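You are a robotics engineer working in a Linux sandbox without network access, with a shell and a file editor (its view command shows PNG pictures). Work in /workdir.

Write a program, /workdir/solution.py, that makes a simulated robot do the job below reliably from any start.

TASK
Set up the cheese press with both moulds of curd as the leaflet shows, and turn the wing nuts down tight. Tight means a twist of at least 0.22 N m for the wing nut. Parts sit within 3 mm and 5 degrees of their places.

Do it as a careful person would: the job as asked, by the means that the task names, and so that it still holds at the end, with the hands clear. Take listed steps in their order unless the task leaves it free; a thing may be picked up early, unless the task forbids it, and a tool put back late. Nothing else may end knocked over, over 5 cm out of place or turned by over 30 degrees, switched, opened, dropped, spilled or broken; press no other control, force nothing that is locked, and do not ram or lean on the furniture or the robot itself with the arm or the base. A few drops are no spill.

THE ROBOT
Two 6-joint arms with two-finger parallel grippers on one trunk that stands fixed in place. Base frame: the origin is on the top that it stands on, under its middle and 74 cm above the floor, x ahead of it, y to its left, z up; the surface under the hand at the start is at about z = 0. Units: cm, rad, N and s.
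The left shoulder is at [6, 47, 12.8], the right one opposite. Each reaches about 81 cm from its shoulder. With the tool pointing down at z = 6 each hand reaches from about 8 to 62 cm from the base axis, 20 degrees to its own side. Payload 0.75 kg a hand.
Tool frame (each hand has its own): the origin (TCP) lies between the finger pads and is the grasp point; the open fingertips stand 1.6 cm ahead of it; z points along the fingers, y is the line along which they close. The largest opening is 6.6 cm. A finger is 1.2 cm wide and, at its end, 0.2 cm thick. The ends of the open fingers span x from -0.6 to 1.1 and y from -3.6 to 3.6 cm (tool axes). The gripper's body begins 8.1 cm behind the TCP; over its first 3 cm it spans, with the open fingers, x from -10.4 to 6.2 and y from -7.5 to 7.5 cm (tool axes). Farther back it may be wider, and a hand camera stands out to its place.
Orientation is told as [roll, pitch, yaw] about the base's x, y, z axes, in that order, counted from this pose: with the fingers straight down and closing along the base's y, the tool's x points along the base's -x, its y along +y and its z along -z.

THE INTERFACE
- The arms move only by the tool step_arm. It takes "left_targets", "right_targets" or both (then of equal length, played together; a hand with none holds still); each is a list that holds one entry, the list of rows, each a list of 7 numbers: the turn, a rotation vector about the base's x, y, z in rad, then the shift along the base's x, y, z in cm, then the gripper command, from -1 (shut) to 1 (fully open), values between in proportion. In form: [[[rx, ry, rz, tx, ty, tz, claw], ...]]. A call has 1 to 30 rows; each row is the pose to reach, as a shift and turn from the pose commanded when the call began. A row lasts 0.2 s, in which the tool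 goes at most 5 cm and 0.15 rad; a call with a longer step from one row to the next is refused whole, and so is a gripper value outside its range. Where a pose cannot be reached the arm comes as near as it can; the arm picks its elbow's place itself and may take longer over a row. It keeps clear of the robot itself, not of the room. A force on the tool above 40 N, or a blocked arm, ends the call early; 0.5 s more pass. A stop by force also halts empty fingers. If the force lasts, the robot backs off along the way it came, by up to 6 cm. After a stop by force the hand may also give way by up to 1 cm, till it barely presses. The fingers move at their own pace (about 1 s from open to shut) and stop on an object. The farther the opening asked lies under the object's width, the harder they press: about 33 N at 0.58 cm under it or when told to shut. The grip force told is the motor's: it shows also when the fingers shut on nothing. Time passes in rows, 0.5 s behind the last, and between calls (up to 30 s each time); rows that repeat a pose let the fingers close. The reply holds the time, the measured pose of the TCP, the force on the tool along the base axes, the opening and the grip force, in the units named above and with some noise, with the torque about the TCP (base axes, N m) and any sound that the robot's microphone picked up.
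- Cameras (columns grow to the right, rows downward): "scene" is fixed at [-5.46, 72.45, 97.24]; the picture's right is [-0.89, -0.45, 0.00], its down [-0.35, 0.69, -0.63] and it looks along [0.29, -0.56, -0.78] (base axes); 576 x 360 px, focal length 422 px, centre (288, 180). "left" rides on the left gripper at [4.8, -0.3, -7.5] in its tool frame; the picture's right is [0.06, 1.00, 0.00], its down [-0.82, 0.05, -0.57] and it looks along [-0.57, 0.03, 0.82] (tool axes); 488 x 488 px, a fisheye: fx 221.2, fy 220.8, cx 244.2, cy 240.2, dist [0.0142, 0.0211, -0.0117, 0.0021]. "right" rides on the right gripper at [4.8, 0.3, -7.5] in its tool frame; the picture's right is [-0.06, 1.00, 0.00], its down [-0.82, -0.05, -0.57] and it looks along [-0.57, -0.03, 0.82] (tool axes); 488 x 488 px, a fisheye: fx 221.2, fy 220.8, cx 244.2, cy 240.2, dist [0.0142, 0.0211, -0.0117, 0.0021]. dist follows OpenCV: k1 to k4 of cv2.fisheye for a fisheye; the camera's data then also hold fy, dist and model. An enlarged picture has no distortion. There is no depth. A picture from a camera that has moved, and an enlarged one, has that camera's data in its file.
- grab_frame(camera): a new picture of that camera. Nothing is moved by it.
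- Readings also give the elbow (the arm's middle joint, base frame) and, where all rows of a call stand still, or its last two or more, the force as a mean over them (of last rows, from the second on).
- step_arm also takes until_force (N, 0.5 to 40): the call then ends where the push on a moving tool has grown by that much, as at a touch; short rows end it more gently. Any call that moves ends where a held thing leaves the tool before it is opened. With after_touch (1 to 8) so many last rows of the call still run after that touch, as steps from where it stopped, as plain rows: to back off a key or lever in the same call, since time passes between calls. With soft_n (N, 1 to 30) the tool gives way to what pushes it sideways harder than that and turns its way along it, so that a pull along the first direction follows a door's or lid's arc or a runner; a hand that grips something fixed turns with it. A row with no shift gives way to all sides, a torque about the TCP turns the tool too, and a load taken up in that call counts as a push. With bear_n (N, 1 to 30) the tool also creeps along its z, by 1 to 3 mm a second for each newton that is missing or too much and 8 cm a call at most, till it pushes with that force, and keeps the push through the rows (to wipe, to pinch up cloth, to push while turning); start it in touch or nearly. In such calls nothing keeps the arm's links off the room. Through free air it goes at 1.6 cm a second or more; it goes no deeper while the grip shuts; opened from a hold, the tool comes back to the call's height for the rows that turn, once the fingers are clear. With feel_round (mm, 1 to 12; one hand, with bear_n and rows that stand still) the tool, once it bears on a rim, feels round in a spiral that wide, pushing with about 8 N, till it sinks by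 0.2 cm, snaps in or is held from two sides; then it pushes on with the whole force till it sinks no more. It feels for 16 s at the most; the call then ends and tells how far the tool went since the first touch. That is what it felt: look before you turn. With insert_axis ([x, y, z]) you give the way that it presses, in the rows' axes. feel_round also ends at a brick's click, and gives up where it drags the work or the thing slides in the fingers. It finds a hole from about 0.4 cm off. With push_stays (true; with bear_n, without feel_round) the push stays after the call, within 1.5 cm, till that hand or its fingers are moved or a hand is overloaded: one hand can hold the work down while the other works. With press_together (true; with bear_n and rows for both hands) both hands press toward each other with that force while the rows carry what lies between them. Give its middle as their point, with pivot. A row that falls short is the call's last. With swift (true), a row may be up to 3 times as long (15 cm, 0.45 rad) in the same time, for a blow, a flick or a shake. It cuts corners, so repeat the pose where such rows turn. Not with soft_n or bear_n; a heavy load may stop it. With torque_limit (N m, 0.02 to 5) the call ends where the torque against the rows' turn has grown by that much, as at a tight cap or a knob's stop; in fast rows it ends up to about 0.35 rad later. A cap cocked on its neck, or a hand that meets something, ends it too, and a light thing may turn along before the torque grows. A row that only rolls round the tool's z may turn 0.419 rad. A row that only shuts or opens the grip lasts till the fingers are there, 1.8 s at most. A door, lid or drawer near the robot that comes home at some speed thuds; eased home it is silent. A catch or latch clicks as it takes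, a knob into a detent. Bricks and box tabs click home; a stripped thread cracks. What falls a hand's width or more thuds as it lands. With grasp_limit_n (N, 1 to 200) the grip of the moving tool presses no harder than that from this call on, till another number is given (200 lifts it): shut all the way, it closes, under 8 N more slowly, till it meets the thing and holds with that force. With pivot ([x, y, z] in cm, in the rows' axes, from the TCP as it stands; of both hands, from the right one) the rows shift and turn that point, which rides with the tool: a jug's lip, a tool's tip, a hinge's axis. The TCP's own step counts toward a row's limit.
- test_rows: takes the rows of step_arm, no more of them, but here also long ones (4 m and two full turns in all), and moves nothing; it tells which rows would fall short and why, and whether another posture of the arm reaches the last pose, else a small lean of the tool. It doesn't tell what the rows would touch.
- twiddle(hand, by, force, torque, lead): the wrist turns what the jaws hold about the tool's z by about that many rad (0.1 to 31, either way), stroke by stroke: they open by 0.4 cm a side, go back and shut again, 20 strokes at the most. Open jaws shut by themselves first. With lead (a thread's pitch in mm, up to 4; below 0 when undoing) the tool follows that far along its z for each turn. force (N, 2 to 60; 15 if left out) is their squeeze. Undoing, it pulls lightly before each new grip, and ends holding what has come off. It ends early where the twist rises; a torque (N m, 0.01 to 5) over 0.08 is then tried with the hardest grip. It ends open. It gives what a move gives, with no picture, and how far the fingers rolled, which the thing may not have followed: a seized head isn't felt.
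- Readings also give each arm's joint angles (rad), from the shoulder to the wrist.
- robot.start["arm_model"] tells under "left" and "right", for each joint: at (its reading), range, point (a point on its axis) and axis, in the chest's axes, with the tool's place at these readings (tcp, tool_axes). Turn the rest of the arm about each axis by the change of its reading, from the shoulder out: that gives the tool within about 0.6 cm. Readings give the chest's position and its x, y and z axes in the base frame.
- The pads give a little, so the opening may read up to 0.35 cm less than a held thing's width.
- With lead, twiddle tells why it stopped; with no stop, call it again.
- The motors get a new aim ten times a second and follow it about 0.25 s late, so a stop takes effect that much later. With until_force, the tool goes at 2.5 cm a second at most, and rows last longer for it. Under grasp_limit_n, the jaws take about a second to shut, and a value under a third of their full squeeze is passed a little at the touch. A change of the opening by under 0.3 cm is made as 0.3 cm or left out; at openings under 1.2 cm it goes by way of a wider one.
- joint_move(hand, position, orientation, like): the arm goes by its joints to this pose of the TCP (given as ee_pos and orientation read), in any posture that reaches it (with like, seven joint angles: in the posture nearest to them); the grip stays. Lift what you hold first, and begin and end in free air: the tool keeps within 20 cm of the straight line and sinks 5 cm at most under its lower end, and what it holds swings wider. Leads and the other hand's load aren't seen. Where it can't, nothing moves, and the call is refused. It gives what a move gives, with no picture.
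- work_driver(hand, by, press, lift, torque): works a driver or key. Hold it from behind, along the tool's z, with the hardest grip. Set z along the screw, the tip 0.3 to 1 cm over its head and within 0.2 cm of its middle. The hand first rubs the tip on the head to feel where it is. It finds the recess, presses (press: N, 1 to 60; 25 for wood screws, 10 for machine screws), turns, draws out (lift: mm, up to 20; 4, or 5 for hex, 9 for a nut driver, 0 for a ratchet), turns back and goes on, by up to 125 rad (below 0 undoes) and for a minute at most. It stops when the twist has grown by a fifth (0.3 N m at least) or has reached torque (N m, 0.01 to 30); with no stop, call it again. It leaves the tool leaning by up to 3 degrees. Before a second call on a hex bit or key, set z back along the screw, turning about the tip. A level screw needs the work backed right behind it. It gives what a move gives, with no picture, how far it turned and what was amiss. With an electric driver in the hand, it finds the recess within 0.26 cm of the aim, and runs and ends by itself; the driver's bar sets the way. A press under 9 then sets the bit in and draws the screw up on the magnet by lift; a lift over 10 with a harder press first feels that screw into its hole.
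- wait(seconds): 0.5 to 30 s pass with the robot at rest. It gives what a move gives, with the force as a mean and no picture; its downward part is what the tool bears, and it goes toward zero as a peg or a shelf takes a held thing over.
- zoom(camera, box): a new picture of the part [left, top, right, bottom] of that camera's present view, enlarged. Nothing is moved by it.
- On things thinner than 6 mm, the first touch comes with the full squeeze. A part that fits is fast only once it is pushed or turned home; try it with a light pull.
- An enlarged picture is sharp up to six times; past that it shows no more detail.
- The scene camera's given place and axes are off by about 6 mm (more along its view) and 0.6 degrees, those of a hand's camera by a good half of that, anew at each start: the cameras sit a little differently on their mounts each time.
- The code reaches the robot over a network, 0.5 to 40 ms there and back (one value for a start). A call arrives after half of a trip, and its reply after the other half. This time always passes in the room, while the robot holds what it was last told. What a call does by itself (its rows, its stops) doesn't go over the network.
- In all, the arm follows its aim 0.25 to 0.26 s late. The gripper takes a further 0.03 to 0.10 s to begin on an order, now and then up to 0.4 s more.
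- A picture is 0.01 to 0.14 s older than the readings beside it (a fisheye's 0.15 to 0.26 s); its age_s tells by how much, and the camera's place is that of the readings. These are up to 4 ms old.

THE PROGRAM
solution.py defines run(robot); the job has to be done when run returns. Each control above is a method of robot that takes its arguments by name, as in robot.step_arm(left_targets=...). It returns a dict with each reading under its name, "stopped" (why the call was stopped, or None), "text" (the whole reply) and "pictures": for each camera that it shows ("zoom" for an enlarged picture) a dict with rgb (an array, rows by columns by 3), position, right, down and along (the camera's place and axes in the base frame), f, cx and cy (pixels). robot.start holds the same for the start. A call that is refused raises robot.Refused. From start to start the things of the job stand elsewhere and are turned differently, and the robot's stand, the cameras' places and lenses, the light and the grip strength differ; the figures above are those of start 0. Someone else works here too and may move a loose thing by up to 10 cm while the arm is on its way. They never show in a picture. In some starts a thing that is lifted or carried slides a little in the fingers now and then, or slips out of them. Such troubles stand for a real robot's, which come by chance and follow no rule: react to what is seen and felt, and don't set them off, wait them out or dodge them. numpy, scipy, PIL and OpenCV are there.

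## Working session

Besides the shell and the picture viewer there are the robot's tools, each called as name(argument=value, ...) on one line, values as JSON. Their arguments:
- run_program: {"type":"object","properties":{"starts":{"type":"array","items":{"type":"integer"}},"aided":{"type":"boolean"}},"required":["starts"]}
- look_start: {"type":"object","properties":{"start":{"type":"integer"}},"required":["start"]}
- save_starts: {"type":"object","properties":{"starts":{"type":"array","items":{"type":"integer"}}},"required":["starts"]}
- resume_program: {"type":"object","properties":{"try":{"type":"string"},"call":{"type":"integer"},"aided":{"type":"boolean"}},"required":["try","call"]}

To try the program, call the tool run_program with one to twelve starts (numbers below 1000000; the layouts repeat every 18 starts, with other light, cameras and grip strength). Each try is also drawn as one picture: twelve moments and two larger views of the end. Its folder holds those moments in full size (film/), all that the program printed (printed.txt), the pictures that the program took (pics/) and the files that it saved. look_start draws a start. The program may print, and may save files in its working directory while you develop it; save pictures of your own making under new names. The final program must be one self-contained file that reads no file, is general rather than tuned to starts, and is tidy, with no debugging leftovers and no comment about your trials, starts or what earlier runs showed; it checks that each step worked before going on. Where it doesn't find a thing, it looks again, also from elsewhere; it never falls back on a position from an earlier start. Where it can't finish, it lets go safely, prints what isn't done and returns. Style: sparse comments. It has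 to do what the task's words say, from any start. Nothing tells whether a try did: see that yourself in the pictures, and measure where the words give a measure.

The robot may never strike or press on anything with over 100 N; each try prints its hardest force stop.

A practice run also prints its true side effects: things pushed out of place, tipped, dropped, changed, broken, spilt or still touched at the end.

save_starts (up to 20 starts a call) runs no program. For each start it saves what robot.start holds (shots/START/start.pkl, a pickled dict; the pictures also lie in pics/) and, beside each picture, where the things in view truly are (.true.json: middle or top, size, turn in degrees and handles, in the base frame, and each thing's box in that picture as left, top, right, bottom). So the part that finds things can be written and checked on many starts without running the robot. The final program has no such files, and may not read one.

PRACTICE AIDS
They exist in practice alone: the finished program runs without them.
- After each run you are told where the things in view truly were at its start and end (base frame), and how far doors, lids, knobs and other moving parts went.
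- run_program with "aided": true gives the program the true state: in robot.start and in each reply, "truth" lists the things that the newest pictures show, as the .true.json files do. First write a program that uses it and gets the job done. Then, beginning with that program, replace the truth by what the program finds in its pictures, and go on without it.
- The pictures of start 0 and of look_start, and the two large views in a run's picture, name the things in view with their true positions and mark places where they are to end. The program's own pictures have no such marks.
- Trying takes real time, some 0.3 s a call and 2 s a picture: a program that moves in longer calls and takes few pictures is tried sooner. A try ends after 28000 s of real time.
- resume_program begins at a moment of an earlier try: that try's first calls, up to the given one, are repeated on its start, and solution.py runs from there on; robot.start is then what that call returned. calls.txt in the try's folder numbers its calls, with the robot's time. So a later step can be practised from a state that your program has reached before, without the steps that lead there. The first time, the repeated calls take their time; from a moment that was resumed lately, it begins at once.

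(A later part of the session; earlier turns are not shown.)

```bash
cd /workdir && cat src/c_vision.py src/e_find.py
```

```text
# ---------------------------------------------------------------- vision

class Picture:
    def __init__(self, data):
        self.rgb = cv2.GaussianBlur(data["rgb"].astype(np.float32), (0, 0), 0.6)
        self.focal = np.array([data["f"], data.get("fy", data["f"])])
        self.centre = np.array([data["cx"], data["cy"]])
        self.dist = data.get("dist")
        axes = np.column_stack([data["right"], data["down"], data["along"]])
        self.told = frame(data["position"], Rotation.from_matrix(axes).as_rotvec())
        self.pose = self.told
        self.blockers = []
        self.tensors = {}

    def pixel(self, P):
        """Where points in the camera's own frame show."""
        if self.dist is None:
            return P[..., :2] / np.maximum(P[..., 2:], 1e-3) * self.focal + self.centre
        r = norm(P[..., :2], axis=-1, keepdims=True) + 1e-9
        t = np.arctan2(r, P[..., 2:])
        return P[..., :2] / r * t * np.polyval([*self.dist[::-1], 1], t * t) * self.focal + self.centre

    def project(self, P):
        return self.pixel(apply(inv(self.pose), P))

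    def shows(self, uv, margin=4):
        ok = np.all((uv > margin) & (uv < np.array(self.rgb.shape[1::-1]) - margin), -1)
        if self.dist is not None:
            ok &= norm(uv - self.centre, axis=-1) < 1.08 * self.focal[0]
        return ok

    def clear(self, P, others=(), margin=0.08):
        """Which points are in view, with no finger or other thing before them."""
        ok = self.shows(self.project(P))
        for pose, solids in itertools.chain(self.blockers, others):
            back = inv(pose)
            eye, local = apply(back, self.pose[:3, 3]), apply(back, P)
            for solid in solids:
                near = np.flatnonzero(ok & solid.maybe_hides(eye, local))
                L = local[near]
                ok[near] = ~solid.hides(eye, L, margin) | (solid.outside(L) < margin) & ~solid.hides(eye, L, -0.025)
        return ok

    def outline(self, shape, pose, others=()):
        E = shape.outline(apply(inv(pose), self.pose[:3, 3]))
        return E[self.clear(apply(pose, E[:, :3]), others)]

    def normals(self, E, pose):
        """The pixel of each edge point and the edge's normal there."""
        uv = self.project(apply(pose, E[:, :3]))
        t = self.project(apply(pose, E[:, :3] + 0.01 * E[:, 3:6])) - uv
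        return uv, t[:, ::-1] * (-1, 1) / (norm(t, axis=1, keepdims=True) + 1e-12)

    def scale(self, point):
        """Pixels for one cm at that point."""
        P = apply(inv(self.pose), point)
        return self.focal[0] / (norm(P) if self.dist is not None else max(P[2], 1.0))

    @staticmethod
    def sample(image, uv):
        uv = (uv - 0.5).astype(np.float32)
        return cv2.remap(image, uv[..., 0], uv[..., 1], cv2.INTER_LINEAR, borderMode=cv2.BORDER_REPLICATE)

    def find_edges(self, uv, n, reach, hue):
        """The likeliest edge along each normal: its offset in pixels and a weight."""
        s = np.arange(-np.ceil(reach) - 1, np.ceil(reach) + 1.1, 0.5)
        path, along = uv[:, None] + s[None, :, None] * n[:, None], (n[:, ::-1] * (1, -1))[:, None]
        colours = sum(self.sample(self.rgb, path + k * along) for k in (-1.2, 0, 1.2)) / 3
        colours[hue] = 150 * (colours[hue] + 30) / (colours[hue].mean(2, keepdims=True) + 30)
        slope = norm(colours[:, 2:] - colours[:, :-2], axis=2)
        a, b, c, s = slope[:, :-2], slope[:, 1:-1], slope[:, 2:], s[2:-2]
        strength = b / (colours[:, 2:-2].mean(2) + 60)
        merit = np.where((b >= a) & (b > c), strength / (strength + 0.06) * np.exp(-0.7 * (s / reach) ** 2), 0)
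        i, j = np.arange(len(uv)), merit.argmax(1)
        offset = s[j] + 0.25 * (a - c)[i, j] / np.minimum((a - 2 * b + c)[i, j], -1e-6)
        return offset, np.where(merit[i, j] > 0, np.clip((strength[i, j] - 0.015) / 0.05, 0, 1), 0)

    def tensor(self, blur):
        """The local direction of edges, whatever their contrast."""
        blur = float(np.clip(2 ** (np.round(2 * np.log2(blur)) / 2), 0.7, 8))
        if blur not in self.tensors:
            image = np.log(cv2.GaussianBlur(self.rgb, (0, 0), 0.5 * blur) + 40)
            gx, gy = (cv2.Sobel(image, cv2.CV_32F, *d, scale=max(1, blur / 2) / 8) for d in ((1, 0), (0, 1)))
            xx, yy, xy = (cv2.GaussianBlur(p.sum(2), (0, 0), 0.6 * blur) for p in (gx * gx, gy * gy, gx * gy))
            self.tensors[blur] = np.dstack([xx - yy, 2 * xy]) / (xx + yy + 8e-4)[..., None]
        return self.tensors[blur]

    def match(self, shape, pose, nudges, blur, others=()):
        """How well the picture's edges run along the shape's, for each nudge of its pose."""
        E = self.outline(shape, pose, others)
        if len(E) < 8:
            return np.full(len(nudges), -1.0)
        E = E[::len(E) // 100 + 1]
        R, back = turn(nudges[:, :3]) @ pose[:3, :3], inv(self.pose)
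        P, Q = (apply(back, np.einsum("kij,nj->kni", R, L) + (pose[:3, 3] + nudges[:, 3:])[:, None])
                for L in (E[:, :3], E[:, :3] + 0.01 * E[:, 3:6]))
        uv = self.pixel(P)
        t = self.pixel(Q) - uv
        t /= norm(t, axis=2, keepdims=True) + 1e-12
        S = self.sample(self.tensor(blur), uv)
        return ((S[..., 0] * (t[..., 1] ** 2 - t[..., 0] ** 2) - S[..., 1] * 2 * t[..., 0] * t[..., 1])
                * self.shows(uv)).mean(1)


WIDE, NEAR = (14, 12, 10, 8, 6, 4, 3, 2.5, 2, 1.5, 1.5), (6, 4, 3, 2.5, 2, 1.5, 1.5)


def fit(picture, shape, pose, spread, reaches=NEAR, others=()):
    """Fit a pose to the picture's edges. spread is the covariance of the nudge that is allowed.

    Gives the pose, its covariance, the share of the visible outline that was found, and that outline's size.
    """
    start, prior, cov, share, E = pose, inv(spread), spread, 0.0, []
    grain = max(1.0, (picture.focal[0] / 221) ** 0.5)
    for reach in np.array(reaches) * grain:
        E = picture.outline(shape, pose, others)
        if len(E) < 8:
            return pose, spread, 0.0, len(E)
        uv, n = picture.normals(E, pose)
        offset, weight = picture.find_edges(uv, n, reach, E[:, 6] > 0)
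        _, J = jacobian(lambda d: (picture.project(apply(nudged(pose, d), E[:, :3])) * n).sum(1), 6)
        d, drift = np.zeros(6), gap(pose, start)
        for width in (0.6, 0.4, 0.3, 0.25):
            w = weight / (1 + ((J @ d - offset) / (width * reach)) ** 2) ** 1.5 / (0.45 * reach) ** 2
            cov = inv(J.T @ (J * w[:, None]) + prior)
            d = cov @ (J.T @ (w * offset) - prior @ drift)
        pose = nudged(pose, d)
        share = np.mean((np.abs(J @ d - offset) < 0.7 * grain) & (weight > 0.1))
    return pose, cov, share, len(E)


def spread_of(angles, lengths):
    return np.diag(np.r_[rad(np.broadcast_to(angles, 3)), np.broadcast_to(lengths, 3)] ** 2)


# ---------------------------------------------------------------- finding things

# Ranges of log(red / green) and log(blue / green), taken against the table's grey.
TINTS = {"blue": ((-1.5, -0.12), (0.1, 1.2)), "red": ((0.55, 3), (-0.7, 0.4)), "wood": ((0.1, 0.6), (-1.1, -0.2)),
         "brass": ((-0.15, 0.65), (-3, -0.3)), "curd": ((-0.15, 0.25), (-0.8, -0.07)), "grey": ((-0.2, 0.2), (-0.3, 0.25))}


def tinted(rgb, grey, colour):
    c = np.log((rgb + 8) / (grey + 8))
    (r0, r1), (b0, b1) = TINTS[colour]
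    red, blue = c[..., 0] - c[..., 1], c[..., 2] - c[..., 1]
    return (red > r0) & (red < r1) & (blue > b0) & (blue < b1)


def disc(radius):
    return cv2.getStructuringElement(cv2.MORPH_ELLIPSE, (2 * radius + 1,) * 2)


class Chart:
    """The table from above, as one picture shows it."""
    CELL = 0.25

    def __init__(self, picture, z, known=()):
        eye = picture.pose[:3, 3]
        low = np.maximum(eye[:2] - 1.4 * eye[2], (-6, -66))
        high = np.minimum(eye[:2] + 1.4 * eye[2], (62, 66))
        xs, ys = (np.arange(a, b, self.CELL) for a, b in zip(low, high))
        P = grid(xs, ys, [z]).reshape(len(xs), len(ys), 3)
        self.low, self.z = low, z
        self.rgb = picture.sample(picture.rgb, picture.project(P))
        few = P[1::3, 1::3]
        seen = picture.clear(few.reshape(-1, 3), known, 0.25).reshape(few.shape[:2]) & (norm(few - eye, axis=2) < 1.7 * eye[2])
        self.seen = cv2.erode(cv2.resize(seen.astype(np.uint8), P.shape[1::-1], interpolation=cv2.INTER_NEAREST), disc(2)) > 0
        self.grey = np.median(self.rgb[self.seen], 0) if self.seen.any() else np.full(3, 128.0)

    def patches(self, mask, close=2):
        """Middle, area, length, breadth and direction of each patch of the mask."""
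        mask = cv2.morphologyEx((mask & self.seen).astype(np.uint8), cv2.MORPH_CLOSE, disc(close))
        found = []
        for contour in cv2.findContours(mask, cv2.RETR_EXTERNAL, cv2.CHAIN_APPROX_NONE)[0]:
            corners = cv2.boxPoints(cv2.minAreaRect(contour))[:, ::-1] * self.CELL + self.low
            short, long = sorted((corners[1] - corners[0], corners[2] - corners[1]), key=norm)
            found.append((corners.mean(0), cv2.contourArea(contour) * self.CELL ** 2, norm(long), norm(short),
                          np.arctan2(long[1], long[0])))
        return sorted(found, key=lambda patch: -patch[1])


def search(picture, shape, pose, reach, step, swing=0.0, others=()):
    """The pose near the given one, on the same level, whose outline agrees best with the picture."""
    shifts = np.arange(-reach, reach + step / 2, step)
    yaws = np.linspace(-swing, swing, 2 * int(np.ceil(swing * shape.radius / step / 2)) + 1)
    nudges = grid([0], [0], yaws, shifts, shifts, [0])
    blur = 0.7 * step * picture.scale(apply(pose, shape.middle))
    scores = np.concatenate([picture.match(shape, pose, part, blur, others)
                             for part in np.array_split(nudges, len(nudges) // 4000 + 1)])
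    return nudged(pose, nudges[scores.argmax()]), scores.max()


def home_in(picture, shape, pose, spread, blurs=(6, 4, 3, 2), others=()):
    """Like search, but for all six freedoms: narrows a cloud of poses down to those that agree best."""
    random, mean = np.random.default_rng(0), np.zeros(6)
    for blur in blurs:
        nudges = random.multivariate_normal(mean, spread, 1500)
        best = nudges[np.argsort(-picture.match(shape, pose, nudges, blur, others))[:25]]
        mean, spread = best.mean(0), np.cov(best.T) + 0.1 * spread
    return nudged(pose, mean)


def camera_spread(picture, pose, angle, length):
    """How a thing seems to move when the camera's pose is that uncertain."""
    G = jacobian(lambda d: gap(picture.pose @ inv(nudged(picture.pose, d)) @ pose, pose), 6)[1]
    return G @ spread_of(angle, length) @ G.T


def find_press(picture):
    chart = Chart(picture, BASE_TOP)
    for middle, area, *_, yaw in chart.patches(tinted(chart.rgb, chart.grey, "wood"))[:2]:
        for quarter in (0, 1) if area > 120 else ():
            pose = search(picture, PRESS, flat(*middle, 0, wrap(yaw + quarter * np.pi / 2, np.pi)), 4, 0.7, 0.25)[0]
            pose = home_in(picture, PRESS, pose, spread_of((4, 4, 1.5), (0.5, 0.5, 1)))
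            pose, cov, share, n = fit(picture, PRESS, pose, camera_spread(picture, pose, 3, 1.5), WIDE)
            if share > 0.7 and n > 120:
                return pose, cov
    return None


def level_spread(shape, length):
    """How far a thing that stands on a known level may seem to be off."""
    return spread_of((1, 1, 10 if shape.period or shape is CARD else 0.01), (length, length, 0.25))


def find_card(picture):
    eye, tries = picture.pose[:3, 3], []
    for x, y in grid(np.arange(42, 75, 10), np.arange(-30, 31, 10) + eye[1]):
        if len(picture.outline(CARD, flat(x, y, 0, -np.pi / 2))) > 70:
            tries.append(search(picture, CARD, flat(x, y, 0, -np.pi / 2), 5, 1, 0.4))
    for pose, _ in sorted(tries, key=lambda t: -t[1])[:3]:
        pose, _, share, n = fit(picture, CARD, pose, level_spread(CARD, 2), WIDE[3:])
        if share > 0.7 and n > 80:
            return pose
    return None


def seeds(chart, shape):
    """Places and turns at which such a thing might stand."""
    if shape is NUT:
        light = np.log(chart.rgb.mean(2) + 20)
        rough = np.abs(light - cv2.medianBlur((light * 40).astype(np.uint8), 25) / 40) > 0.13
        coloured = cv2.dilate((~tinted(chart.rgb, chart.grey, "grey")).astype(np.uint8), disc(3)) > 0
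        mask = rough & ~coloured
    else:
        mask = tinted(chart.rgb, chart.grey, shape.colour)
    low, high = {PAN: (40, 320), BAR: (25, 190), MOULD: (3, 90), FOLLOWER: (8, 70)}.get(shape, (0.7, 22))
    return [flat(*middle, 0, yaw) for middle, area, length, _, yaw in chart.patches(mask, 1)
            if low < area < high and length < 4 * shape.radius + 3][:8]


def coloured_like(picture, shape, pose, grey, others):
    P = apply(pose, shape.skin)
    P = P[picture.clear(P, others)]
    if shape is not MOULD:
        P = P[picture.clear(P, [(pose, shape.solids)])]
    return len(P) > 2 and tinted(picture.sample(picture.rgb, picture.project(P)[None])[0], grey, shape.colour).mean() > 0.22


def on_bare_table(picture, shape, pose, grey, others):
    P = apply(pose, circle(shape.radius + 0.6, 0, 24)[:, :3])
    P = P[picture.clear(P, [*others, (pose, shape.solids)], 0.3)]
    rgb = picture.sample(picture.rgb, picture.project(P)[None])[0] if len(P) else np.zeros((1, 3))
    return np.mean(tinted(rgb, grey, "grey") & (rgb.sum(1) > 0.45 * grey.sum())) > 0.72


def in_view(picture, shape, pose, others):
    return len(picture.outline(shape, pose, others)) / max(1, len(shape.outline(apply(inv(pose), picture.pose[:3, 3]))))


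def merit(picture, shape, pose, share, others):
    """How strongly the picture bears out a fitted pose, from 0 to 1."""
    agrees = picture.match(shape, pose, np.zeros((1, 6)), (picture.focal[0] / 221) ** 0.5, others)[0]
    return (share + agrees) / 2


def spot(picture, shape, guess, reach, others=()):
    """Find a standing part near a guess; gives its pose and the merit of that."""
    step = max(0.035 * shape.radius, 0.1 * reach, 1.2 / picture.scale(guess[:3, 3]))
    swing = 0 if not shape.period else np.pi / 2 if shape is NUT else 0.2
    pose, _ = search(picture, shape, guess, reach, step, swing, others)
    reaches = np.clip(np.array(NEAR) / 4 * step * picture.scale(pose[:3, 3]), 1.5, None)
    pose, _, share, _ = fit(picture, shape, pose, level_spread(shape, 2 * step), reaches, others)
    return pose, merit(picture, shape, pose, share, others)
```

```bash
cd /workdir && cat src/g_bench.py dev/debug.py dev/main.py dev/off.py dev/t20.py
```

```text
# ---------------------------------------------------------------- the bench

class Part:
    def __init__(self, shape):
        self.shape, self.pose = shape, None
        self.found = self.seated = self.astray = False


class Bench:
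    """Knows what stands where, and moves the hands about among it."""
    VIEWS = ((15, 24), (32, 24), (28, 44), (42, 16), (10, 6), (36, 0), (10, 32), (44, 38), (22, 56), (22, 34))
    GLOVE = Shape("hand", [circle(1, 0, 4)], HAND + fingers(6.6))

    def __init__(self, robot):
        self.rig = Rig(robot)
        self.arms, self.active, self.card, self.grey = self.rig.arms, [], None, {}
        self.parts = [Part(s) for s in (PAN, BAR, FOLLOWER, FOLLOWER, MOULD, MOULD, SPRING, SPRING, COLLAR, COLLAR, NUT, NUT)]
        self.stand = Shape("stand", [circle(1, 0, 4)], [drum(6, 0, 12, (-1, 0)), drum(4, 12, 45, (-3, 0))] + [
            drum(r, 0, z, arm.chain.shoulder[:2]) for arm in self.arms for r, z in ((10, 1.5), (6.5, 18))])

    def things(self, *without):
        known = [(np.eye(4), self.stand), (self.rig.press if self.rig.guess.any() else None, PRESS), (self.card, CARD)]
        known += [(part.pose, part.shape) for part in self.parts if part not in without]
        return [(pose, shape) for pose, shape in known if pose is not None and shape not in without]

    def others(self, *without):
        """What may hide a thing from the camera."""
        doubtful = [part for part in self.parts if not part.found]
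        held = [(arm.pose @ arm.hold, arm.load.shape) for arm in self.arms if arm.load not in (None, *without)]
        return [(pose, shape.solids) for pose, shape in self.things(*without, *doubtful) + held]

    def travel(self, arm, goal, *without):
        for other in self.arms:
            if other is not arm and other in self.active:
                self.park(other)
        if arm not in self.active or np.abs(arm.aimed - arm.q).max() > 0.07:
            arm.wake()
        self.active = [arm]
        self.go(arm, goal, *without)

    def go(self, arm, goal, *without):
        q = arm.solve(goal, margin=0.03)
        if q is None:
            raise Trouble("a pose is out of reach")
        space = Space(self.things(*without) + [(other.pose, self.GLOVE) for other in self.arms if other is not arm])
        for _ in range(2):
            if not all(arm.follow(leg) for leg in route(arm, q, space)):
                raise Trouble(f"the {arm.side} hand was stopped on its way")
            if norm(gap(goal, arm.pose) * (10, 10, 10, 1, 1, 1)) < 2:
                return
            arm.wake()
        raise Trouble(f"the {arm.side} hand did not get there")

    def park(self, arm):
        self.go(arm, hand_pose(arm.chain.shoulder * (1, 1, 0) + (16, 3 * arm.sign, 28), 0))
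        self.active = [other for other in self.active if other is not arm]

    def view(self, arm, point, height, yaw=0.0, lean=0.0):
        """A picture from above a point, or from as near to that as the arm gets."""
        spot_ = np.r_[point[:2], height] + (4 - height * np.tan(lean)) * np.array([np.cos(yaw), np.sin(yaw), 0])
        inward = (arm.chain.shoulder - spot_) * (1, 1, 0)
        space = Space(self.things())
        for pull in range(0, 30, 2):
            T = hand_pose(spot_ + pull * inward / norm(inward), yaw, lean)
            if arm.solve(T, margin=0.12) is not None and space.room(T, arm.width).min() > 2.5:
                self.travel(arm, T)
                if arm.claw < 1:
                    arm.grip(6.6)
                return arm.look()
        return None

    def calibrate(self, arm):
        """Learn the arm's errors, and the press's place, from several sides."""
        rig, sign = self.rig, arm.sign
        self.view(arm, (20, sign * 4), 28)
        picture = arm.look(apply(arm.pose, UP / 2), 10)
        picture.blockers = []
        pose, cov, share, _ = fit(picture, finger_outline(arm.width), picture.tool,
                                  camera_spread(picture, picture.tool, 0.6, 0.5), (24, 18) + WIDE)
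        say("fingers", share, gap(pose, picture.tool)[3:])  #D
        if share > 0.5:
            rig.note(picture, None, pose, cov)
        for x, y, yaw in ((20, 4, 0), (28, 4, 0), (24, 12, 1.4), (12, 4, 0), (36, 8, 0.5), (22, -8, 1.2), (24, 22, 0)):
            picture = self.view(arm, (x, sign * y), 28, -sign * yaw)
            sighting = picture and find_press(picture)
            if sighting:
                break
        else:
            raise Trouble("the press was not found")
        pose, cov = sighting
        if not rig.guess.any():
            rig.assume(pose)
        rig.note(picture, PRESS, pose @ flat(0, 0, 0, np.pi * (pose[:3, 0] @ rig.press[:3, 0] < 0)), cov)
        sightings = 0
        for y, z, yaw, lean in ((10, 24, 1.2, 0), (4, 22, 2.4, 0), (2, 22, 0.1, 0), (4, 21, 0.7, -0.3), (16, 21, 1.5, 0),
                                (-6, 22, 1.3, 0.45), (6, 25, 1.9, 0), (0, 25, 0.5, 0.2), (8, 24, 0, 0)):
            picture = self.view(arm, rig.press[:2, 3] + (0, sign * y), z, -sign * yaw, lean)
            if picture is None:
                continue
            spread = camera_spread(picture, rig.press, 1.5, 1)
            pose, cov, share, n = fit(picture, PRESS, rig.press, spread, WIDE)
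            if share < 0.78:
                pose = home_in(picture, PRESS, rig.press, spread + spread_of(2.5, 0.5))
                pose, cov, share, n = fit(picture, PRESS, pose, spread, WIDE)
            say("sight", share, n, gap(pose, rig.press)[3:])  #D
            if share > 0.72 and n > 100:
                rig.note(picture, PRESS, pose, cov)
                sightings += 1
            if sightings == 6:
                return
        if sightings < 3:
            raise Trouble(f"the {arm.side} hand's camera could not be matched to the press")

    def find_leaflet(self):
        for arm, y in itertools.product(self.arms, (26, 44, 8)):
            self.travel(arm, hand_pose((20, arm.sign * y, 28), 0, 0.85))
            self.card = find_card(arm.look())
            if self.card is not None:
                return

    def confirm(self, picture, part, guess, reach, shown=0.3):
        """Find a part near a guess; small parts have to show in an enlarged picture too."""
        shape, others, grey = part.shape, self.others(part), self.grey[picture.arm]
        needed = {NUT: 0.58, PAN: 0.62, BAR: 0.78}.get(shape, 0.7)
        pose, worth = spot(picture, shape, guess, reach, others)
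        crowded = norm(Space(self.things(part, *filter(self.missing, self.parts))).points - pose[:3, 3], axis=1).min() < 1.2
        if (worth < needed - 0.18 or crowded or in_view(picture, shape, pose, others) < shown
                or not coloured_like(picture, shape, pose, grey, others)
                or shape is NUT and not on_bare_table(picture, shape, pose, grey, others)):
            return False
        rough = worth  #D
        if shape.radius < 4:
            picture = picture.arm.look(apply(pose, shape.middle), 2 * shape.radius + 3)
            pose, worth = spot(picture, shape, pose, 0.4, others)
        say("confirm", shape.name, pose[:3, 3], np.degrees(yaw_of(pose)), rough, worth)  #D
        if shown < 0.5: snap("confirm", picture, (shape, pose, others))  #D
        if worth > needed:
            part.pose, part.found = flat(*pose[:2, 3], np.clip(pose[2, 3], -0.15, 0.15), yaw_of(pose)), True
        return worth > needed

    def recheck(self, picture, part):
        """See from close by that a part is still there, else look round for it."""
        self.grey.setdefault(picture.arm, Chart(picture, 0, self.others()).grey)
        if not self.confirm(picture, part, part.pose, 1.2):
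            part.found = False
            self.review(picture)

    def review(self, picture):
        """Look in a fresh picture for the parts that are missing."""
        for shape in dict.fromkeys(part.shape for part in self.parts if self.missing(part)):
            chart = Chart(picture, shape.height / 2, self.others())
            self.grey[picture.arm] = chart.grey
            for guess in seeds(chart, shape):
                wanted = [part for part in self.parts if part.shape is shape and self.missing(part)]
                taken = any(part.found and part.pose is not None and part.shape is shape
                            and norm(part.pose[:2, 3] - guess[:2, 3]) < shape.radius + 1 for part in self.parts)
                if wanted and not taken and picture.scale(guess[:3, 3]) > 4.4:
                    part = min(wanted, key=lambda p: 99 if p.pose is None else norm(p.pose[:2, 3] - guess[:2, 3]))
                    self.confirm(picture, part, guess, min(5, 1 + 0.8 * shape.radius), 0.7)

    def missing(self, part):
        return not part.found and all(arm.load is not part for arm in self.arms)

    def seek(self, parts, near=None):
        """Look from place after place till these parts are found."""
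        views = [(arm, np.array([x, arm.sign * y])) for some in (self.VIEWS[:3], self.VIEWS[3:])
                 for arm in self.arms for x, y in some]
        if near is not None:
            views.sort(key=lambda view: norm(view[1] - near[:2]) + 5 * (view[0] not in self.active))
        for yaw, (arm, point) in itertools.product((0, 1.3), views):
            if all(part.found for part in parts):
                return
            picture = self.view(arm, point, 27 - 5 * yaw, -arm.sign * yaw)
            if picture is not None:
                self.review(picture)
        lost = [part.shape.name for part in parts if not part.found]
        if lost:
            raise Trouble("not found: " + ", ".join(lost))


# ================================================================ development aids (not in the final program)
import pickle as _pickle, time as _time
np.set_printoptions(precision=2, suppress=True, linewidth=220)
_LOG, _NOTES = [], []


class _Recorder:
    def __init__(self, robot):
        self._robot, self.start, self.Refused, self.n = robot, robot.start, robot.Refused, 0
        _LOG.append((0, "start", {}, _strip(robot.start)))

    def __getattr__(self, name):
        def call(**k):
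            r = getattr(self._robot, name)(**k)
            self.n += 1
            _LOG.append((self.n, name, k, _strip(r)))
            return r
        return call


def _strip(r):
    r = dict(r)
    r["pictures"] = {c: {k: v for k, v in p.items() if k != "rgb"} for c, p in r.get("pictures", {}).items()}
    return r


def say(*a):
    _NOTES.append(f"[{len(_LOG) - 1}] " + " ".join(f"{v:.2f}" if isinstance(v, float) else str(v) for v in a))


def draw(p, items, scale=1):
    im = cv2.resize(np.clip(p.rgb, 0, 255).astype(np.uint8)[:, :, ::-1].copy(), None, fx=scale, fy=scale, interpolation=cv2.INTER_CUBIC)
    for (shape, pose, *o), col in zip(items, itertools.cycle([(0, 255, 0), (255, 0, 255), (0, 255, 255), (255, 255, 0)])):
        E = p.outline(shape, pose, *o)
        if len(E):
            for u in p.project(apply(pose, E[:, :3])):
                cv2.circle(im, tuple((u * scale * 4 - 2).astype(int)), 4, col, -1, shift=2)
    return im


def _finish():
    _pickle.dump(_LOG, open("log.pkl", "wb"))
    open("notes.txt", "w").write("\n".join(_NOTES) + "\n")


_SNAPS = [0]


def snap(tag, p, *items):
    _SNAPS[0] += 1
    cv2.imwrite(f"s{len(_LOG) - 1:04d}_{tag}.jpg", draw(p, items))


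_STATES = {}


def keep(job):
    rig, s = job.rig, _LOG[0][3]
    _STATES[len(_LOG) - 1] = _pickle.loads(_pickle.dumps(dict(
        start={k: v for k, v in s.items() if k not in ("truth", "taken", "text")}, state=rig.state, guess=rig.guess, cov=rig.cov, card=job.card,
        reply={k: v for k, v in rig.reply.items() if k.startswith(("left_", "right_"))},
        grey={a.side: g for a, g in job.grey.items()}, active=[a.side for a in job.active],
        aimed=[a.aimed for a in job.arms], arms=[(a.slack, a.claw, a.hold, None if a.load is None else job.parts.index(a.load)) for a in job.arms],
        astray=[p.astray for p in job.parts],
        parts=[(p.pose, p.found, p.seated) for p in job.parts])))
    _pickle.dump(_STATES, open("states.pkl", "wb"))


def restore(robot, blob):
    import base64
    d = _pickle.loads(base64.b64decode(blob))
    rec = _Recorder(robot)
    start = dict(d["start"])
    start["pictures"] = {c: dict(p, rgb=np.zeros((488, 488, 3), np.uint8)) for c, p in start["pictures"].items()}
    rec.start = start
    _LOG[0] = (0, "start", {}, _strip(start))
    job = Job(rec)
    rig = job.rig
    rig.state, rig.guess, rig.cov, job.card, rig.reply = d["state"], d["guess"], d["cov"], d["card"], d["reply"]
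    for a, (slack, claw, hold, load) in zip(job.arms, d["arms"]):
        a.errors, a.slack, a.claw, a.hold = rig.state[rig.share(a)[:-3]], slack, claw, hold
        a.load = None if load is None else job.parts[load]
        a.read()
        a.aimed = d['aimed'][job.arms.index(a)] if 'aimed' in d else a.q
        if a.side in d["grey"]: job.grey[a] = d["grey"][a.side]
    job.active = [a for a in job.arms if a.side in d["active"]]
    for p, v in zip(job.parts, d["parts"]):
        p.pose, p.found, p.seated = v
        p.astray = d['astray'][job.parts.index(p)] if 'astray' in d else False
    return job


def nuts(job):
    return " ".join(f"{t['centre']} {t['yaw']:.0f} {t['tilt']:.0f}" for t in job.rig.reply.get("truth", []) if t["name"] == "wing nut" and t["centre"][2] > 5)


def truly(job, part, pose=None):
    pose = part.pose if pose is None else pose
    c = apply(pose, part.shape.middle)
    T = [t for e in _LOG[-3:] for t in e[3].get("truth", []) if part.shape.name in t["name"] and (part.shape is COLLAR) == ("collar" in t["name"])]
    if not T:
        return ""
    t = min(T[::-1], key=lambda t: norm(t["centre"] - c))
    return f"true {t['centre']} y{t['yaw']:.0f} t{t['tilt']:.0f}"


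def run(robot):
    job = Job(_Recorder(robot))
    try:
        job.work()
    except Trouble as t:
        print("TROUBLE", t)
        say("TROUBLE", t)
    finally:
        _finish()
import sys,pickle,glob,os; sys.path[:0]=['/workdir','/workdir/dev']
exec(''.join(open(f).read() for f in sorted(glob.glob('/workdir/src/*.py')))+open('/workdir/dev/debug.py').read())
from mont import mont
from scipy.optimize import least_squares
def loadlog(run):
    L=pickle.load(open(f'/workdir/runs/{run}/log.pkl','rb'))
    files=sorted((f for f in glob.glob(f'/workdir/runs/{run}/pics/*.png') if not os.path.basename(f).startswith('000_')),key=lambda f:int(os.path.basename(f).split('_')[0]))
    shots=[e for e in L[1:] if e[3]['pictures']]
    for e,f in zip(shots[::-1],files[::-1]): FILES[run,e[0]]=f
    return L
FILES={}
def withrgb(run,entry):
    n,name,k,r=entry;r=dict(r);r['pictures']={c:dict(p,rgb=cv2.imread(FILES[run,n] if n else f'/workdir/runs/{run}/pics/000_{c}.png')[:,:,::-1].copy()) for c,p in r['pictures'].items()};return r
def rigof(run,state):
    L=loadlog(run)
    class R: start=withrgb(run,L[0])
    rig=Rig(R);rig.state=state
    for a in rig.arms: a.errors=state[rig.share(a)[:-3]]
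    return rig,L
def picof(run,rig,L,n):
    e=L[n];side=e[2]['camera'];arm=rig.arms[side=='right'];p=Picture(list(withrgb(run,e)['pictures'].values())[0])
    last=[x for x in L[:n] if 'left_ee_pos' in x[3]][-1][3]
    p.arm=arm;p.width=last[side+'_grip_width'];p.q=arm.chain.refine(p.told@inv(arm.eye),np.array(last[side+'_joint angles'])[Chain.JOINTS]);p.n=n
    return arm.locate(p)
def survey(run):
    state,views=pickle.load(open(f'/workdir/runs/{run}/views.pkl','rb'))
    rig,L=rigof(run,state)
    return rig,[(tag,picof(run,rig,L,n)) for tag,n in views]
import json
def truth(start):
    f=glob.glob(f'/workdir/shots/{start%18}/**/*scene*.true.json',recursive=True)[0]
    return json.load(open(f))
class End(Exception): pass
class Replay:
    Refused=type('Refused',(Exception,),{})
    def __init__(self,run,stop=10**9):
        self.run,self.L,self.n,self.stop=run,loadlog(run),0,stop; self.start=withrgb(run,self.L[0]); _LOG[:]=[self.L[0]]
    def __getattr__(self,name):
        def call(**k):
            self.n+=1
            if self.n>=len(self.L) or self.n>self.stop or self.L[self.n][1]!=name: raise End(f'{self.n} {name}')
            _LOG.append(self.L[self.n])
            return withrgb(self.run,self.L[self.n])
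        return call
def replay(run,stop=10**9):
    os.makedirs('/workdir/tmp/r',exist_ok=True); os.chdir('/workdir/tmp/r')
    job=Job(Replay(run,stop))
    try: job.work()
    except (End,Trouble) as e: print('ended',repr(e)); job.tb=e.__traceback__
    os.chdir('/workdir')
    return job
def pic(job,n):
    r=job.rig.robot; return picof(r.run,job.rig,r.L,n)
def sub(f,a,b,n=1):
    s=open(f).read(); assert a in s,(f,a); open(f,'w').write(s.replace(a,b) if n==0 else s.replace(a,b,n))
def jobat(run,n):
    import base64
    S=pickle.load(open(f'/workdir/runs/{run}/states.pkl','rb'))
    class R: start={'pictures':{}}; Refused=Exception
    _LOG[:]=[]
    job=restore(R,base64.b64encode(pickle.dumps(S[n]))); job.L=loadlog(run); job.run=run
    job.pic=lambda k: picof(run,job.rig,job.L,k)
    return job
# offline planning check on the true layouts
exec(open('/workdir/dev/off.py').read())
import time
NAMES={'whey pan':PAN,'press bar':BAR,'follower':FOLLOWER,'cheese mould':MOULD,'press spring':SPRING,'spring collar':COLLAR,'wing nut':NUT}
PRESSES={0:(25,0),1:(30,10),2:(30,0),3:(25,0),4:(25,-5),5:(30,0),6:(30,0),7:(25,-5),8:(20,0),9:(25,0),10:(22,0),11:(30,10),12:(30,0)}
def world(s):
    class R: start=pickle.load(open(f'/workdir/shots/{s}/start.pkl','rb'))
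    job=Job(R)
    if s not in PRESSES:
        try: PRESSES[s]=tuple(pickle.load(open(f'/workdir/runs/008_start{108+s}/views.pkl','rb'))[0][-3:-1])
        except Exception: PRESSES[s]=(22,-5)
    job.rig.assume(flat(*PRESSES[s],0,np.pi/2))
    for t in truth(s)['things']:
        T=flat(*t['centre'][:2],0,rad(t['yaw']))
        if t['name']=='leaflet': job.card=T
        if t['name'] in NAMES:
            p=next(p for p in job.parts if p.shape is NAMES[t['name']] and p.pose is None); p.pose,p.found=T,True
    return job
def sim(job,shape,seat):
    part=min((p for p in job.parts if p.shape is shape and not p.seated and p.pose is not None),key=lambda p:norm(p.pose[:2,3]-job.place_of(seat)[:2,3]),default=None)
    if part is None: return None,'unseen'
    out=''
    for _ in range(3):
        t=time.time()
        c,stop=job.choose(part,seat); arm=c.arm
        arm.q=arm.solve(shifted(c.take,UP*2),margin=0); arm.load,arm.hold,arm.width,part.pose=part,c.hold,c.grip.width,None
        sp=Space(job.things())
        T=giving(arm,sp,shape,c.grip,c.hold,stop,job.place_of(stop),[])[1]
        H=shifted(T,UP*(stop.entry+LOOK))
        if shape.radius>4 and stop.base is PRESS: H=job.vantage(arm,H)
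        legs=route(arm,arm.solve(H,margin=.03),sp)
        out+=f"{arm.side[0]}{c.cost:.0f}"+(f"/{180-np.degrees(tilt_of(c.hold)):.0f}" if tilt_of(c.hold)<3.1 else '')+('h' if shape is NUT and c.grip is not BY_WINGS else '')+(f"[{time.time()-t:.0f}s]" if time.time()-t>6 else '')+('>' if stop is not seat else '')
        part.pose,arm.load=T@c.hold,None
        if stop is seat: part.seated=True; return part,out
    return part,out+'LOOP'
if __name__=='__main__':
  for s in map(int,sys.argv[1:]):
    job=world(s); outs=[]
    def inst(shape,seat):
        try: p,o=sim(job,shape,seat)
        except Trouble as t: p,o=None,str(t)
        outs.append(shape.name[:2]+':'+o); return p
    pan=inst(PAN,Seat(PRESS,flat(0,0,1.8),.58))
    ms=[inst(MOULD,Seat(pan,flat(*at,.4),.4)) for at in sorted(RINGS,key=lambda at:apply(pan.pose,(*at,0))[1])]
    for m in ms:
        if m: inst(FOLLOWER,Seat(m,flat(0,0,3),2.2))
    inst(BAR,Seat(PRESS,flat(0,0,9.2),ROD_TIP-9.2))
    for shape,z in ((SPRING,11.2),(COLLAR,14.3),(NUT,15.3)):
        for at in RODS: inst(shape,Seat(PRESS,flat(*at,z),ROD_TIP-z))
    print(s,' '.join(outs),flush=True)
```

```bash
cd /workdir && cat src/h_job.py
```

```text
# ---------------------------------------------------------------- the job

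TIGHT, ROLL_FRICTION, REGRIP_COST = 0.22, 0.07, 3.0


def nearest_turn(pose, period, like):
    """The pose turned about its axis, as far as its symmetry lets it, to be like another."""
    angle = yaw_of(inv(pose) @ like)
    return pose @ flat(0, 0, 0, angle - (wrap(angle, period) if period else 0))


class Job(Bench):
    def __init__(self, robot):
        super().__init__(robot)
        self.shunned = []

    def place_of(self, seat):
        return (np.eye(4) if seat.base is None else self.rig.press if seat.base is PRESS else seat.base.pose) @ seat.place

    def choose(self, part, seat):
        """A way to take the part, and where to bring it: to its seat, or to a place where it is taken anew."""
        shape, target, shunned = part.shape, self.place_of(seat), self.shunned
        space = Space(self.things(part))
        plans = takings(self.arms, space, shape, part.pose, shunned)
        best, stop = cheapest(plans, space, shape, seat, target, shunned), seat
        places = list(space.free_places(shape)) if plans and best.cost > plans[0].cost + REGRIP_COST + 1 else []
        for first, second in itertools.product(self.arms, self.arms):
            own = [p for p in plans if p.arm is first]
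            for place in handy(places, {first, second}, part.pose[:3, 3], target[:3, 3])[:4] if own else ():
                limit = best.cost - REGRIP_COST
                onward = cheapest(takings([second], space, shape, place, shunned, (0, 15, -15)),
                                  space, shape, seat, target, shunned, limit - own[0].cost)
                if onward.arm is not None:
                    there = cheapest(own, space, shape, Seat(None, place), place, shunned, limit - onward.cost)
                    if there.arm is not None:
                        best, stop = there._replace(cost=there.cost + onward.cost + REGRIP_COST), Seat(None, place)
        if best.arm is None:
            raise Trouble(f"no hand can bring the {shape.name} to its place")
        return best, stop

    def approach(self, part, seat):
        """Bring an open hand over the part and see it from close by."""
        shape, known = part.shape, part.pose
        chosen, stop = self.choose(part, seat)
        arm, width = chosen.arm, chosen.grip.width + chosen.grip.spare
        say("plan", shape.name, arm.side, chosen.cost, chosen.grip.width, "lean", 180 - np.degrees(tilt_of(chosen.hold)), f"relay {stop.place[:2, 3]}" * (stop is not seat), chosen.take[:3, 3])  #D
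        try:
            self.travel(arm, shifted(chosen.take, UP * (depth_round(shape, known, chosen.take, width) + LOOK - 1)))
        except Trouble:
            self.shunned.append((arm, chosen.take))
            raise
        if abs(arm.width - width) > 0.25:
            arm.grip(width)
        self.recheck(arm.look(), part)
        seen = nearest_turn(part.pose, shape.period, chosen.take @ chosen.hold)
        if not part.found or norm(gap(seen, chosen.take @ chosen.hold) * (5, 5, 5, 1, 1, 1)) > 1.8:
            raise Trouble(f"the {shape.name} is not where it was")
        take = seen @ inv(chosen.hold)
        take = shifted(take, UP * max(0, 0.1 - lowest(take, fingers(round(width, 1)))))
        return chosen._replace(take=take, hold=inv(take) @ seen), stop

    def take(self, part, chosen):
        arm, grip = chosen.arm, chosen.grip
        depth = depth_round(part.shape, part.pose, chosen.take, arm.width)
        arm.move(shifted(chosen.take, UP * (depth + 1.5)), speed=1.5)
        for z in np.linspace(depth + 0.6, 1.2, int(depth / 1.2) + 1):
            arm.move(shifted(chosen.take, UP * z), speed=0.6)
        arm.poise(chosen.take, 0.45)
        arm.settle(chosen.take, 0.08, tries=3)
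        for _ in range(3):
            if arm.height_over(chosen.take) > 0.08:
                arm.sink(arm.height_over(chosen.take))
        miss = gap(arm.pose, chosen.take)[3:]
        say("take", miss)  #D
        if norm(miss[:2]) > 0.45 or miss[2] > 0.4:
            self.shunned.append((arm, chosen.take))
            arm.relax()
            arm.rise(depth + 2)
            raise Trouble(f"the fingers did not get round the {part.shape.name}")
        hold = inv(arm.pose) @ chosen.take @ chosen.hold
        hold[1, 3] = chosen.hold[1, 3]
        arm.grip(0, grip.force)
        arm.load, arm.grasp, arm.hold, part.pose, part.astray = part, grip, hold, None, True
        arm.rise(2.2)
        self.feel_load(arm)

    def feel_load(self, arm):
        """See how the part lies in the fingers now."""
        shape = arm.load.shape
        if not arm.holds:
            raise Trouble(f"the {shape.name} slipped out of the fingers")
        guess = arm.pose @ arm.hold
        picture = arm.look_at(shape, guess)
        axes = np.kron(np.eye(2), picture.tool[:3, :3])
        spin = 0.01 if not shape.period else 8 if shape is NUT and arm.grasp is not BY_WINGS else 2
        pivot = jacobian(lambda d: gap(nudged(picture.tool, axes @ d) @ arm.hold, guess), 6)[1]
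        spread = pivot @ spread_of((1, 3, spin), (0.25, 0.08, 0.25)) @ pivot.T
        pose, _, share, n = fit(picture, shape, guess, spread, WIDE)
        worth = merit(picture, shape, pose, share, ())
        if worth < 0.7:
            start = home_in(picture, shape, guess, 6 * spread, np.array((6, 4, 3, 2)) * picture.focal[0] / 221)
            other, _, share, n = fit(picture, shape, start, 3 * spread, WIDE)
            pose, worth = max((pose, worth), (other, merit(picture, shape, other, share, ())), key=lambda f: f[1])
        say("hold", shape.name, arm.width, worth, n, np.degrees(gap(inv(picture.tool) @ pose, arm.hold)[:3]), gap(inv(picture.tool) @ pose, arm.hold)[3:])  #D
        snap("hold", picture, (shape, pose))  #D
        if worth < 0.45 or abs(arm.width - arm.grasp.width) > 0.5:
            raise Trouble(f"the {shape.name} does not lie well in the fingers")
        arm.hold = inv(picture.tool) @ pose

    def sight_seat(self, arm, seat, closely=None):
        """The seat's pose as this hand's camera sees it from here."""
        if seat.base is None:
            return seat.place
        shape, pose = (PRESS, self.rig.press) if seat.base is PRESS else (seat.base.shape, seat.base.pose)
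        others, picture = self.others(seat.base), arm.look()
        spread = camera_spread(picture, pose, 0.5, 0.25) + (0 if shape is PRESS else spread_of(0.5, 0.1))
        pose, cov, share, n = fit(picture, shape, pose, spread, WIDE[3:], others)
        say("seat", shape.name, share, n, (pose @ seat.place - self.place_of(seat))[:3, 3])  #D
        snap("seat", picture, (shape, pose, others))  #D
        if share < 0.45:
            raise Trouble(f"the {shape.name} was not seen clearly")
        if closely:
            picture = arm.look(apply(pose @ seat.place, UP * seat.entry), closely)
            closer, _, share, n = fit(picture, shape, pose, 2 * cov + spread_of(0.1, 0.04), WIDE[3:], others)
            say(" close", share, n, (closer @ seat.place - pose @ seat.place)[:3, 3])  #D
            snap("close", picture, (shape, closer, others))  #D
            pose = closer if share > 0.5 else pose
        return pose @ seat.place

    def vantage(self, arm, hover):
        """A pose near hover from which a large load hides little of the press."""
        lens, space, shape = self.rig.lenses[arm.side], Space(self.things()), arm.load.shape

        def seen(T):
            q = arm.solve(T)
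            if q is None or space.room(T, arm.width, (shape, arm.hold)).min() < 1.5:
                return -1
            lens.pose = arm.camera(q)
            return len(lens.outline(PRESS, self.rig.press, [(T @ arm.hold, shape.solids), *self.others(PRESS)]))

        aside = [shifted(hover, self.rig.press[:3, 1] * y + UP * z) for z in (0, 3) for y in (5, -5)]
        return max([hover] + aside, key=seen)

    def line_up(self, arm, goal, seat):
        """Hold the part just over the mouth of its seat."""
        shape, entry = arm.load.shape, shifted(goal, UP * seat.entry)
        arm.move(shifted(entry, UP * 1.8), speed=1.5)
        arm.poise(entry, 0.75)
        if seat.base is not None:
            arm.settle(entry, 0.045, arm.hold[:3, 3], 0.05 / shape.radius if shape.radius > 4 else 0.03)
        arm.strain = np.zeros(6)

    def descend(self, arm, goal, neck, near):
        """Go down till the part rests; above the neck it is steered, below that it is left to be guided."""
        behind = 0.0
        while -0.3 < (height := arm.height_over(goal)) and behind < (0.8 if height > near else 0.3):
            drop = np.clip(height / 2, 0.25, 0.55)
            T = shifted(goal, UP * (height - drop)) if 0 < neck < height else shifted(arm.pose, -UP * drop)
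            going = arm.move(T, speed=0.3)
            behind = max(0.0, behind + drop + arm.height_over(goal) - height)
            say("  down", behind, apply(arm.pose, arm.hold[:3, 3]) - apply(goal, arm.hold[:3, 3]), arm.force, arm.stopped or "")  #D
            if not going:
                break
        return arm.height_over(goal) < near

    def lower(self, arm, goal, seat):
        """Bring the part down into its seat, feeling for it if need be; True if it got there."""
        foot = arm.hold[:3, 3]  #D
        self.line_up(arm, goal, seat)
        arm.sink(arm.height_over(goal) - max(0, seat.entry - 0.25))
        say("entry", seat.entry, np.degrees(gap(arm.pose, goal)[:3]), apply(arm.pose, foot) - apply(goal, foot), arm.force)  #D
        near = min(0.6, seat.entry / 2) or 0.6
        for _ in range(2):
            if self.descend(arm, goal, seat.neck, near) or seat.base is None or not arm.holds:
                return True
            arm.relax()
            arm.aim([np.zeros(6)] * 2, bear_n=8, feel_round=4, insert_axis=[0, 0, -1])
            say("felt", arm.stopped, apply(arm.pose, foot) - apply(goal, foot), arm.force)  #D
        return arm.height_over(goal) < near

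    def start_thread(self, arm, goal, seat):
        """Set the nut on the rod and turn it; True if a pull then shows that the thread holds it."""
        foot = arm.hold[:3, 3]  #D
        self.line_up(arm, goal, seat)
        for _ in range(7):
            arm.sink(0.35)
            say("  sink", apply(arm.pose, foot) - apply(goal, foot), arm.force, arm.strain * 1e3, nuts(self))  #D
            if arm.strain[1] > 0.011 or arm.height_over(goal) < 0:
                break
        arm.roll(2.8 - arm.q[5], torque_limit=0.15)
        say("first", arm.q[5], apply(arm.pose, foot) - apply(goal, foot), arm.force, arm.torque, arm.stopped or "", nuts(self))  #D
        arm.relax()
        height = arm.height_over(goal)
        arm.sink(-0.5)
        arm.sink(-0.4)
        say("pull", arm.height_over(goal) - height, arm.force, arm.width, nuts(self))  #D
        return arm.holds and arm.height_over(goal) < height + 0.3

    def give(self, arm, seat):
        """Carry the part to its seat and put it in, still holding it."""
        shape = arm.load.shape
        for _ in range(6):
            planned = arm.hold
            T = giving(arm, Space(self.things()), shape, arm.grasp, planned, seat, self.place_of(seat), self.shunned)[1]
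            if T is None:
                break
            hover = shifted(T, UP * (seat.entry + LOOK))
            large = shape.radius > 4
            self.travel(arm, self.vantage(arm, hover) if large and seat.base is PRESS else hover)
            self.feel_load(arm)
            if norm(gap(arm.hold, planned) * (8, 8, 8, 1, 1, 1)) > 0.6:
                continue
            hold = as_set(shape, arm.hold, seat)
            place = self.sight_seat(arm, seat, None if large else 2 * shape.radius + 3)
            goal = nearest_turn(place, None if screwed(shape, seat) else shape.period, T @ hold) @ inv(hold)
            if large:
                arm.move(shifted(goal, UP * (seat.entry + LOOK)), speed=2)
            done = (self.start_thread if screwed(shape, seat) else self.lower)(arm, goal, seat)
            arm.relax()
            if done and arm.holds:
                return
            arm.rise(seat.entry + 1.5 - arm.height_over(goal))
            self.feel_load(arm)
        raise Trouble(f"the {shape.name} did not go into its place")

    def let_go(self, arm, seat):
        part, width = arm.load, arm.grasp.width + RELEASE
        part.pose, arm.load = arm.pose @ arm.hold, None
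        arm.grip(width)
        arm.rise(max(seat.entry + 1, depth_round(part.shape, part.pose, arm.pose, width) + 2))
        if seat.base is None:
            part.pose = flat(*part.pose[:2, 3], 0, yaw_of(part.pose))

    def tighten(self, arm):
        """Creep on with the hardest grip till that is about to slip; gives the greatest twist that was reached."""
        arm.grip(0, 200)
        width, twists = arm.width, [0.0]
        for _ in range(18):
            arm.aim([ROLL_JOINT * 0.03] * 3)
            twists.append(arm.torque[2])
            steady = np.convolve(twists, (0.5, 0.5), "valid")
            say("  creep", "%.3f %.3f" % (arm.q[5], (arm.aimed - arm.q)[5]), arm.width, arm.torque[2], nuts(self))  #D
            if steady[-1] > 0.36 or steady[-1] < steady.max() - 0.04 > 0.2 or arm.width < width - 0.07:
                break
        arm.aim([ROLL_JOINT * (arm.q - arm.aimed)] * 2)
        return steady.max() - ROLL_FRICTION

    def find_wings(self, arm):
        """Turn the open hand to the wings of the nut between its fingers."""
        arm.grip(6.6)
        guess = arm.pose @ arm.hold
        pose, worth = spot(arm.look_at(NUT, guess), NUT, flat(*guess[:3, 3], yaw_of(guess)), 0.3)
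        say("wings", worth, np.degrees(wrap(yaw_of(guess) - yaw_of(pose), np.pi)))  #D
        if worth < 0.5:
            raise Trouble("the wing nut is not on its rod")
        arm.roll(wrap(arm.q[5] + yaw_of(guess) - yaw_of(pose), np.pi) - arm.q[5])

    def run_down(self, arm):
        """Turn the nut on, half a turn at a time, till it is tight."""
        turned = 0.0
        for _ in range(26):
            arm.grip(6.6)
            if arm.q[5] > 0.4:
                arm.roll(-np.pi)
            start = arm.q[5]
            arm.grip(0, 20)
            if abs(arm.width - BY_WINGS.width) > 0.15:
                self.find_wings(arm)
                continue
            free = arm.roll(2 - start, 0.14 if turned < 6.5 * np.pi else 0.055, torque_limit=0.12)
            turned += arm.q[5] - start
            say("stroke", turned / np.pi, arm.pose[:3, 3], arm.width, arm.torque[2], arm.force, nuts(self))  #D
            if not free and self.tighten(arm) > TIGHT:
                return
        raise Trouble("the wing nut did not get tight")

    def sits_right(self, arm, part, seat):
        """Compare the part with its seat in fresh pictures; a shallow seat is looked at from two sides."""
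        shape, offset = part.shape, inv(self.place_of(seat)) @ part.pose
        shallow, cov = shape in (PAN, MOULD), spread_of((3, 3, 2 if shape.period else 0.01), 0.3)
        for yaw in (-2.2 * arm.sign, 0) if shallow else (None,):
            if shallow:
                self.view(arm, part.pose[:3, 3] - 11 * turn(UP * yaw)[:, 0], 15, yaw)
            place = self.sight_seat(arm, seat) if shallow else self.place_of(seat)
            picture, others = arm.look_at(shape, place @ offset), self.others(part)
            pose, cov, share, n = fit(picture, shape, place @ offset, cov + spread_of((0.2, 0.2, 0.01), 0.04), WIDE[3:], others)
            offset = inv(place) @ pose
            say("placed", shape.name, share, n, np.degrees(gap(pose, place)[:2]), offset[:3, 3], truly(self, part))  #D
            snap("placed", picture, (shape, pose, others))  #D
        part.pose = self.place_of(seat) @ offset
        return True

    def recover(self):
        """Put down what a hand holds, or note that it is gone."""
        for arm in self.arms:
            part = arm.load
            if part is not None and arm.holds:
                space = Space(self.things())
                for place in handy(space.free_places(part.shape), [arm], arm.pose[:3, 3], arm.pose[:3, 3])[:20]:
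                    seat = Seat(None, place)
                    T = giving(arm, space, part.shape, arm.grasp, arm.hold, seat, place, ())[1]
                    if T is not None:
                        self.travel(arm, shifted(T, UP * LOOK))
                        self.lower(arm, T, seat)
                        arm.relax()
                        self.let_go(arm, seat)
                        break
                else:
                    raise Trouble(f"there is no place to put the {part.shape.name} down")
            elif part is not None:
                part.pose, part.found, arm.load = flat(*apply(arm.pose, arm.hold[:3, 3])[:2]), False, None

    def install(self, shape, seat):
        part = min((p for p in self.parts if p.shape is shape and not p.seated),
                   key=lambda p: norm(p.pose[:2, 3] - self.place_of(seat)[:2, 3]))
        for _ in range(12):
            self.seek([part], part.pose[:3, 3])
            try:
                chosen, stop = self.approach(part, seat)
                self.take(part, chosen)
                self.give(chosen.arm, stop)
                if screwed(shape, stop):
                    self.run_down(chosen.arm)
                self.let_go(chosen.arm, stop)
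                if stop is seat and self.sits_right(chosen.arm, part, seat):
                    part.seated = True
                    keep(self)  #D
                    return part
            except Trouble as trouble:
                say("trouble", trouble)  #D
                self.recover()
                keep(self)  #D
        raise Trouble(f"the {shape.name} could not be put in its place")

    def work(self):
        for arm in self.arms:
            arm.wake()
            self.park(arm)
        for arm in self.arms[::-1]:
            self.calibrate(arm)
        self.find_leaflet()
        self.seek(self.parts)
        keep(self)  #D
        pan = self.install(PAN, Seat(PRESS, flat(0, 0, 1.8), BASE_TOP - 1.8))
        rings = sorted(RINGS, key=lambda at: apply(pan.pose, (*at, 0))[1])
        moulds = [self.install(MOULD, Seat(pan, flat(*at, 0.4), 0.4)) for at in rings]
        for mould in moulds:
            self.install(FOLLOWER, Seat(mould, flat(0, 0, 3), 2.2))
        self.install(BAR, Seat(PRESS, flat(0, 0, 9.2), ROD_TIP - 9.2, SHOULDER - 9.2))
        for shape, z in ((SPRING, 11.2), (COLLAR, 14.3), (NUT, 15.3)):
            for at in RODS:
                self.install(shape, Seat(PRESS, flat(*at, z), ROD_TIP - z, SHOULDER - z))
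        for arm in list(self.active):
            self.park(arm)
```

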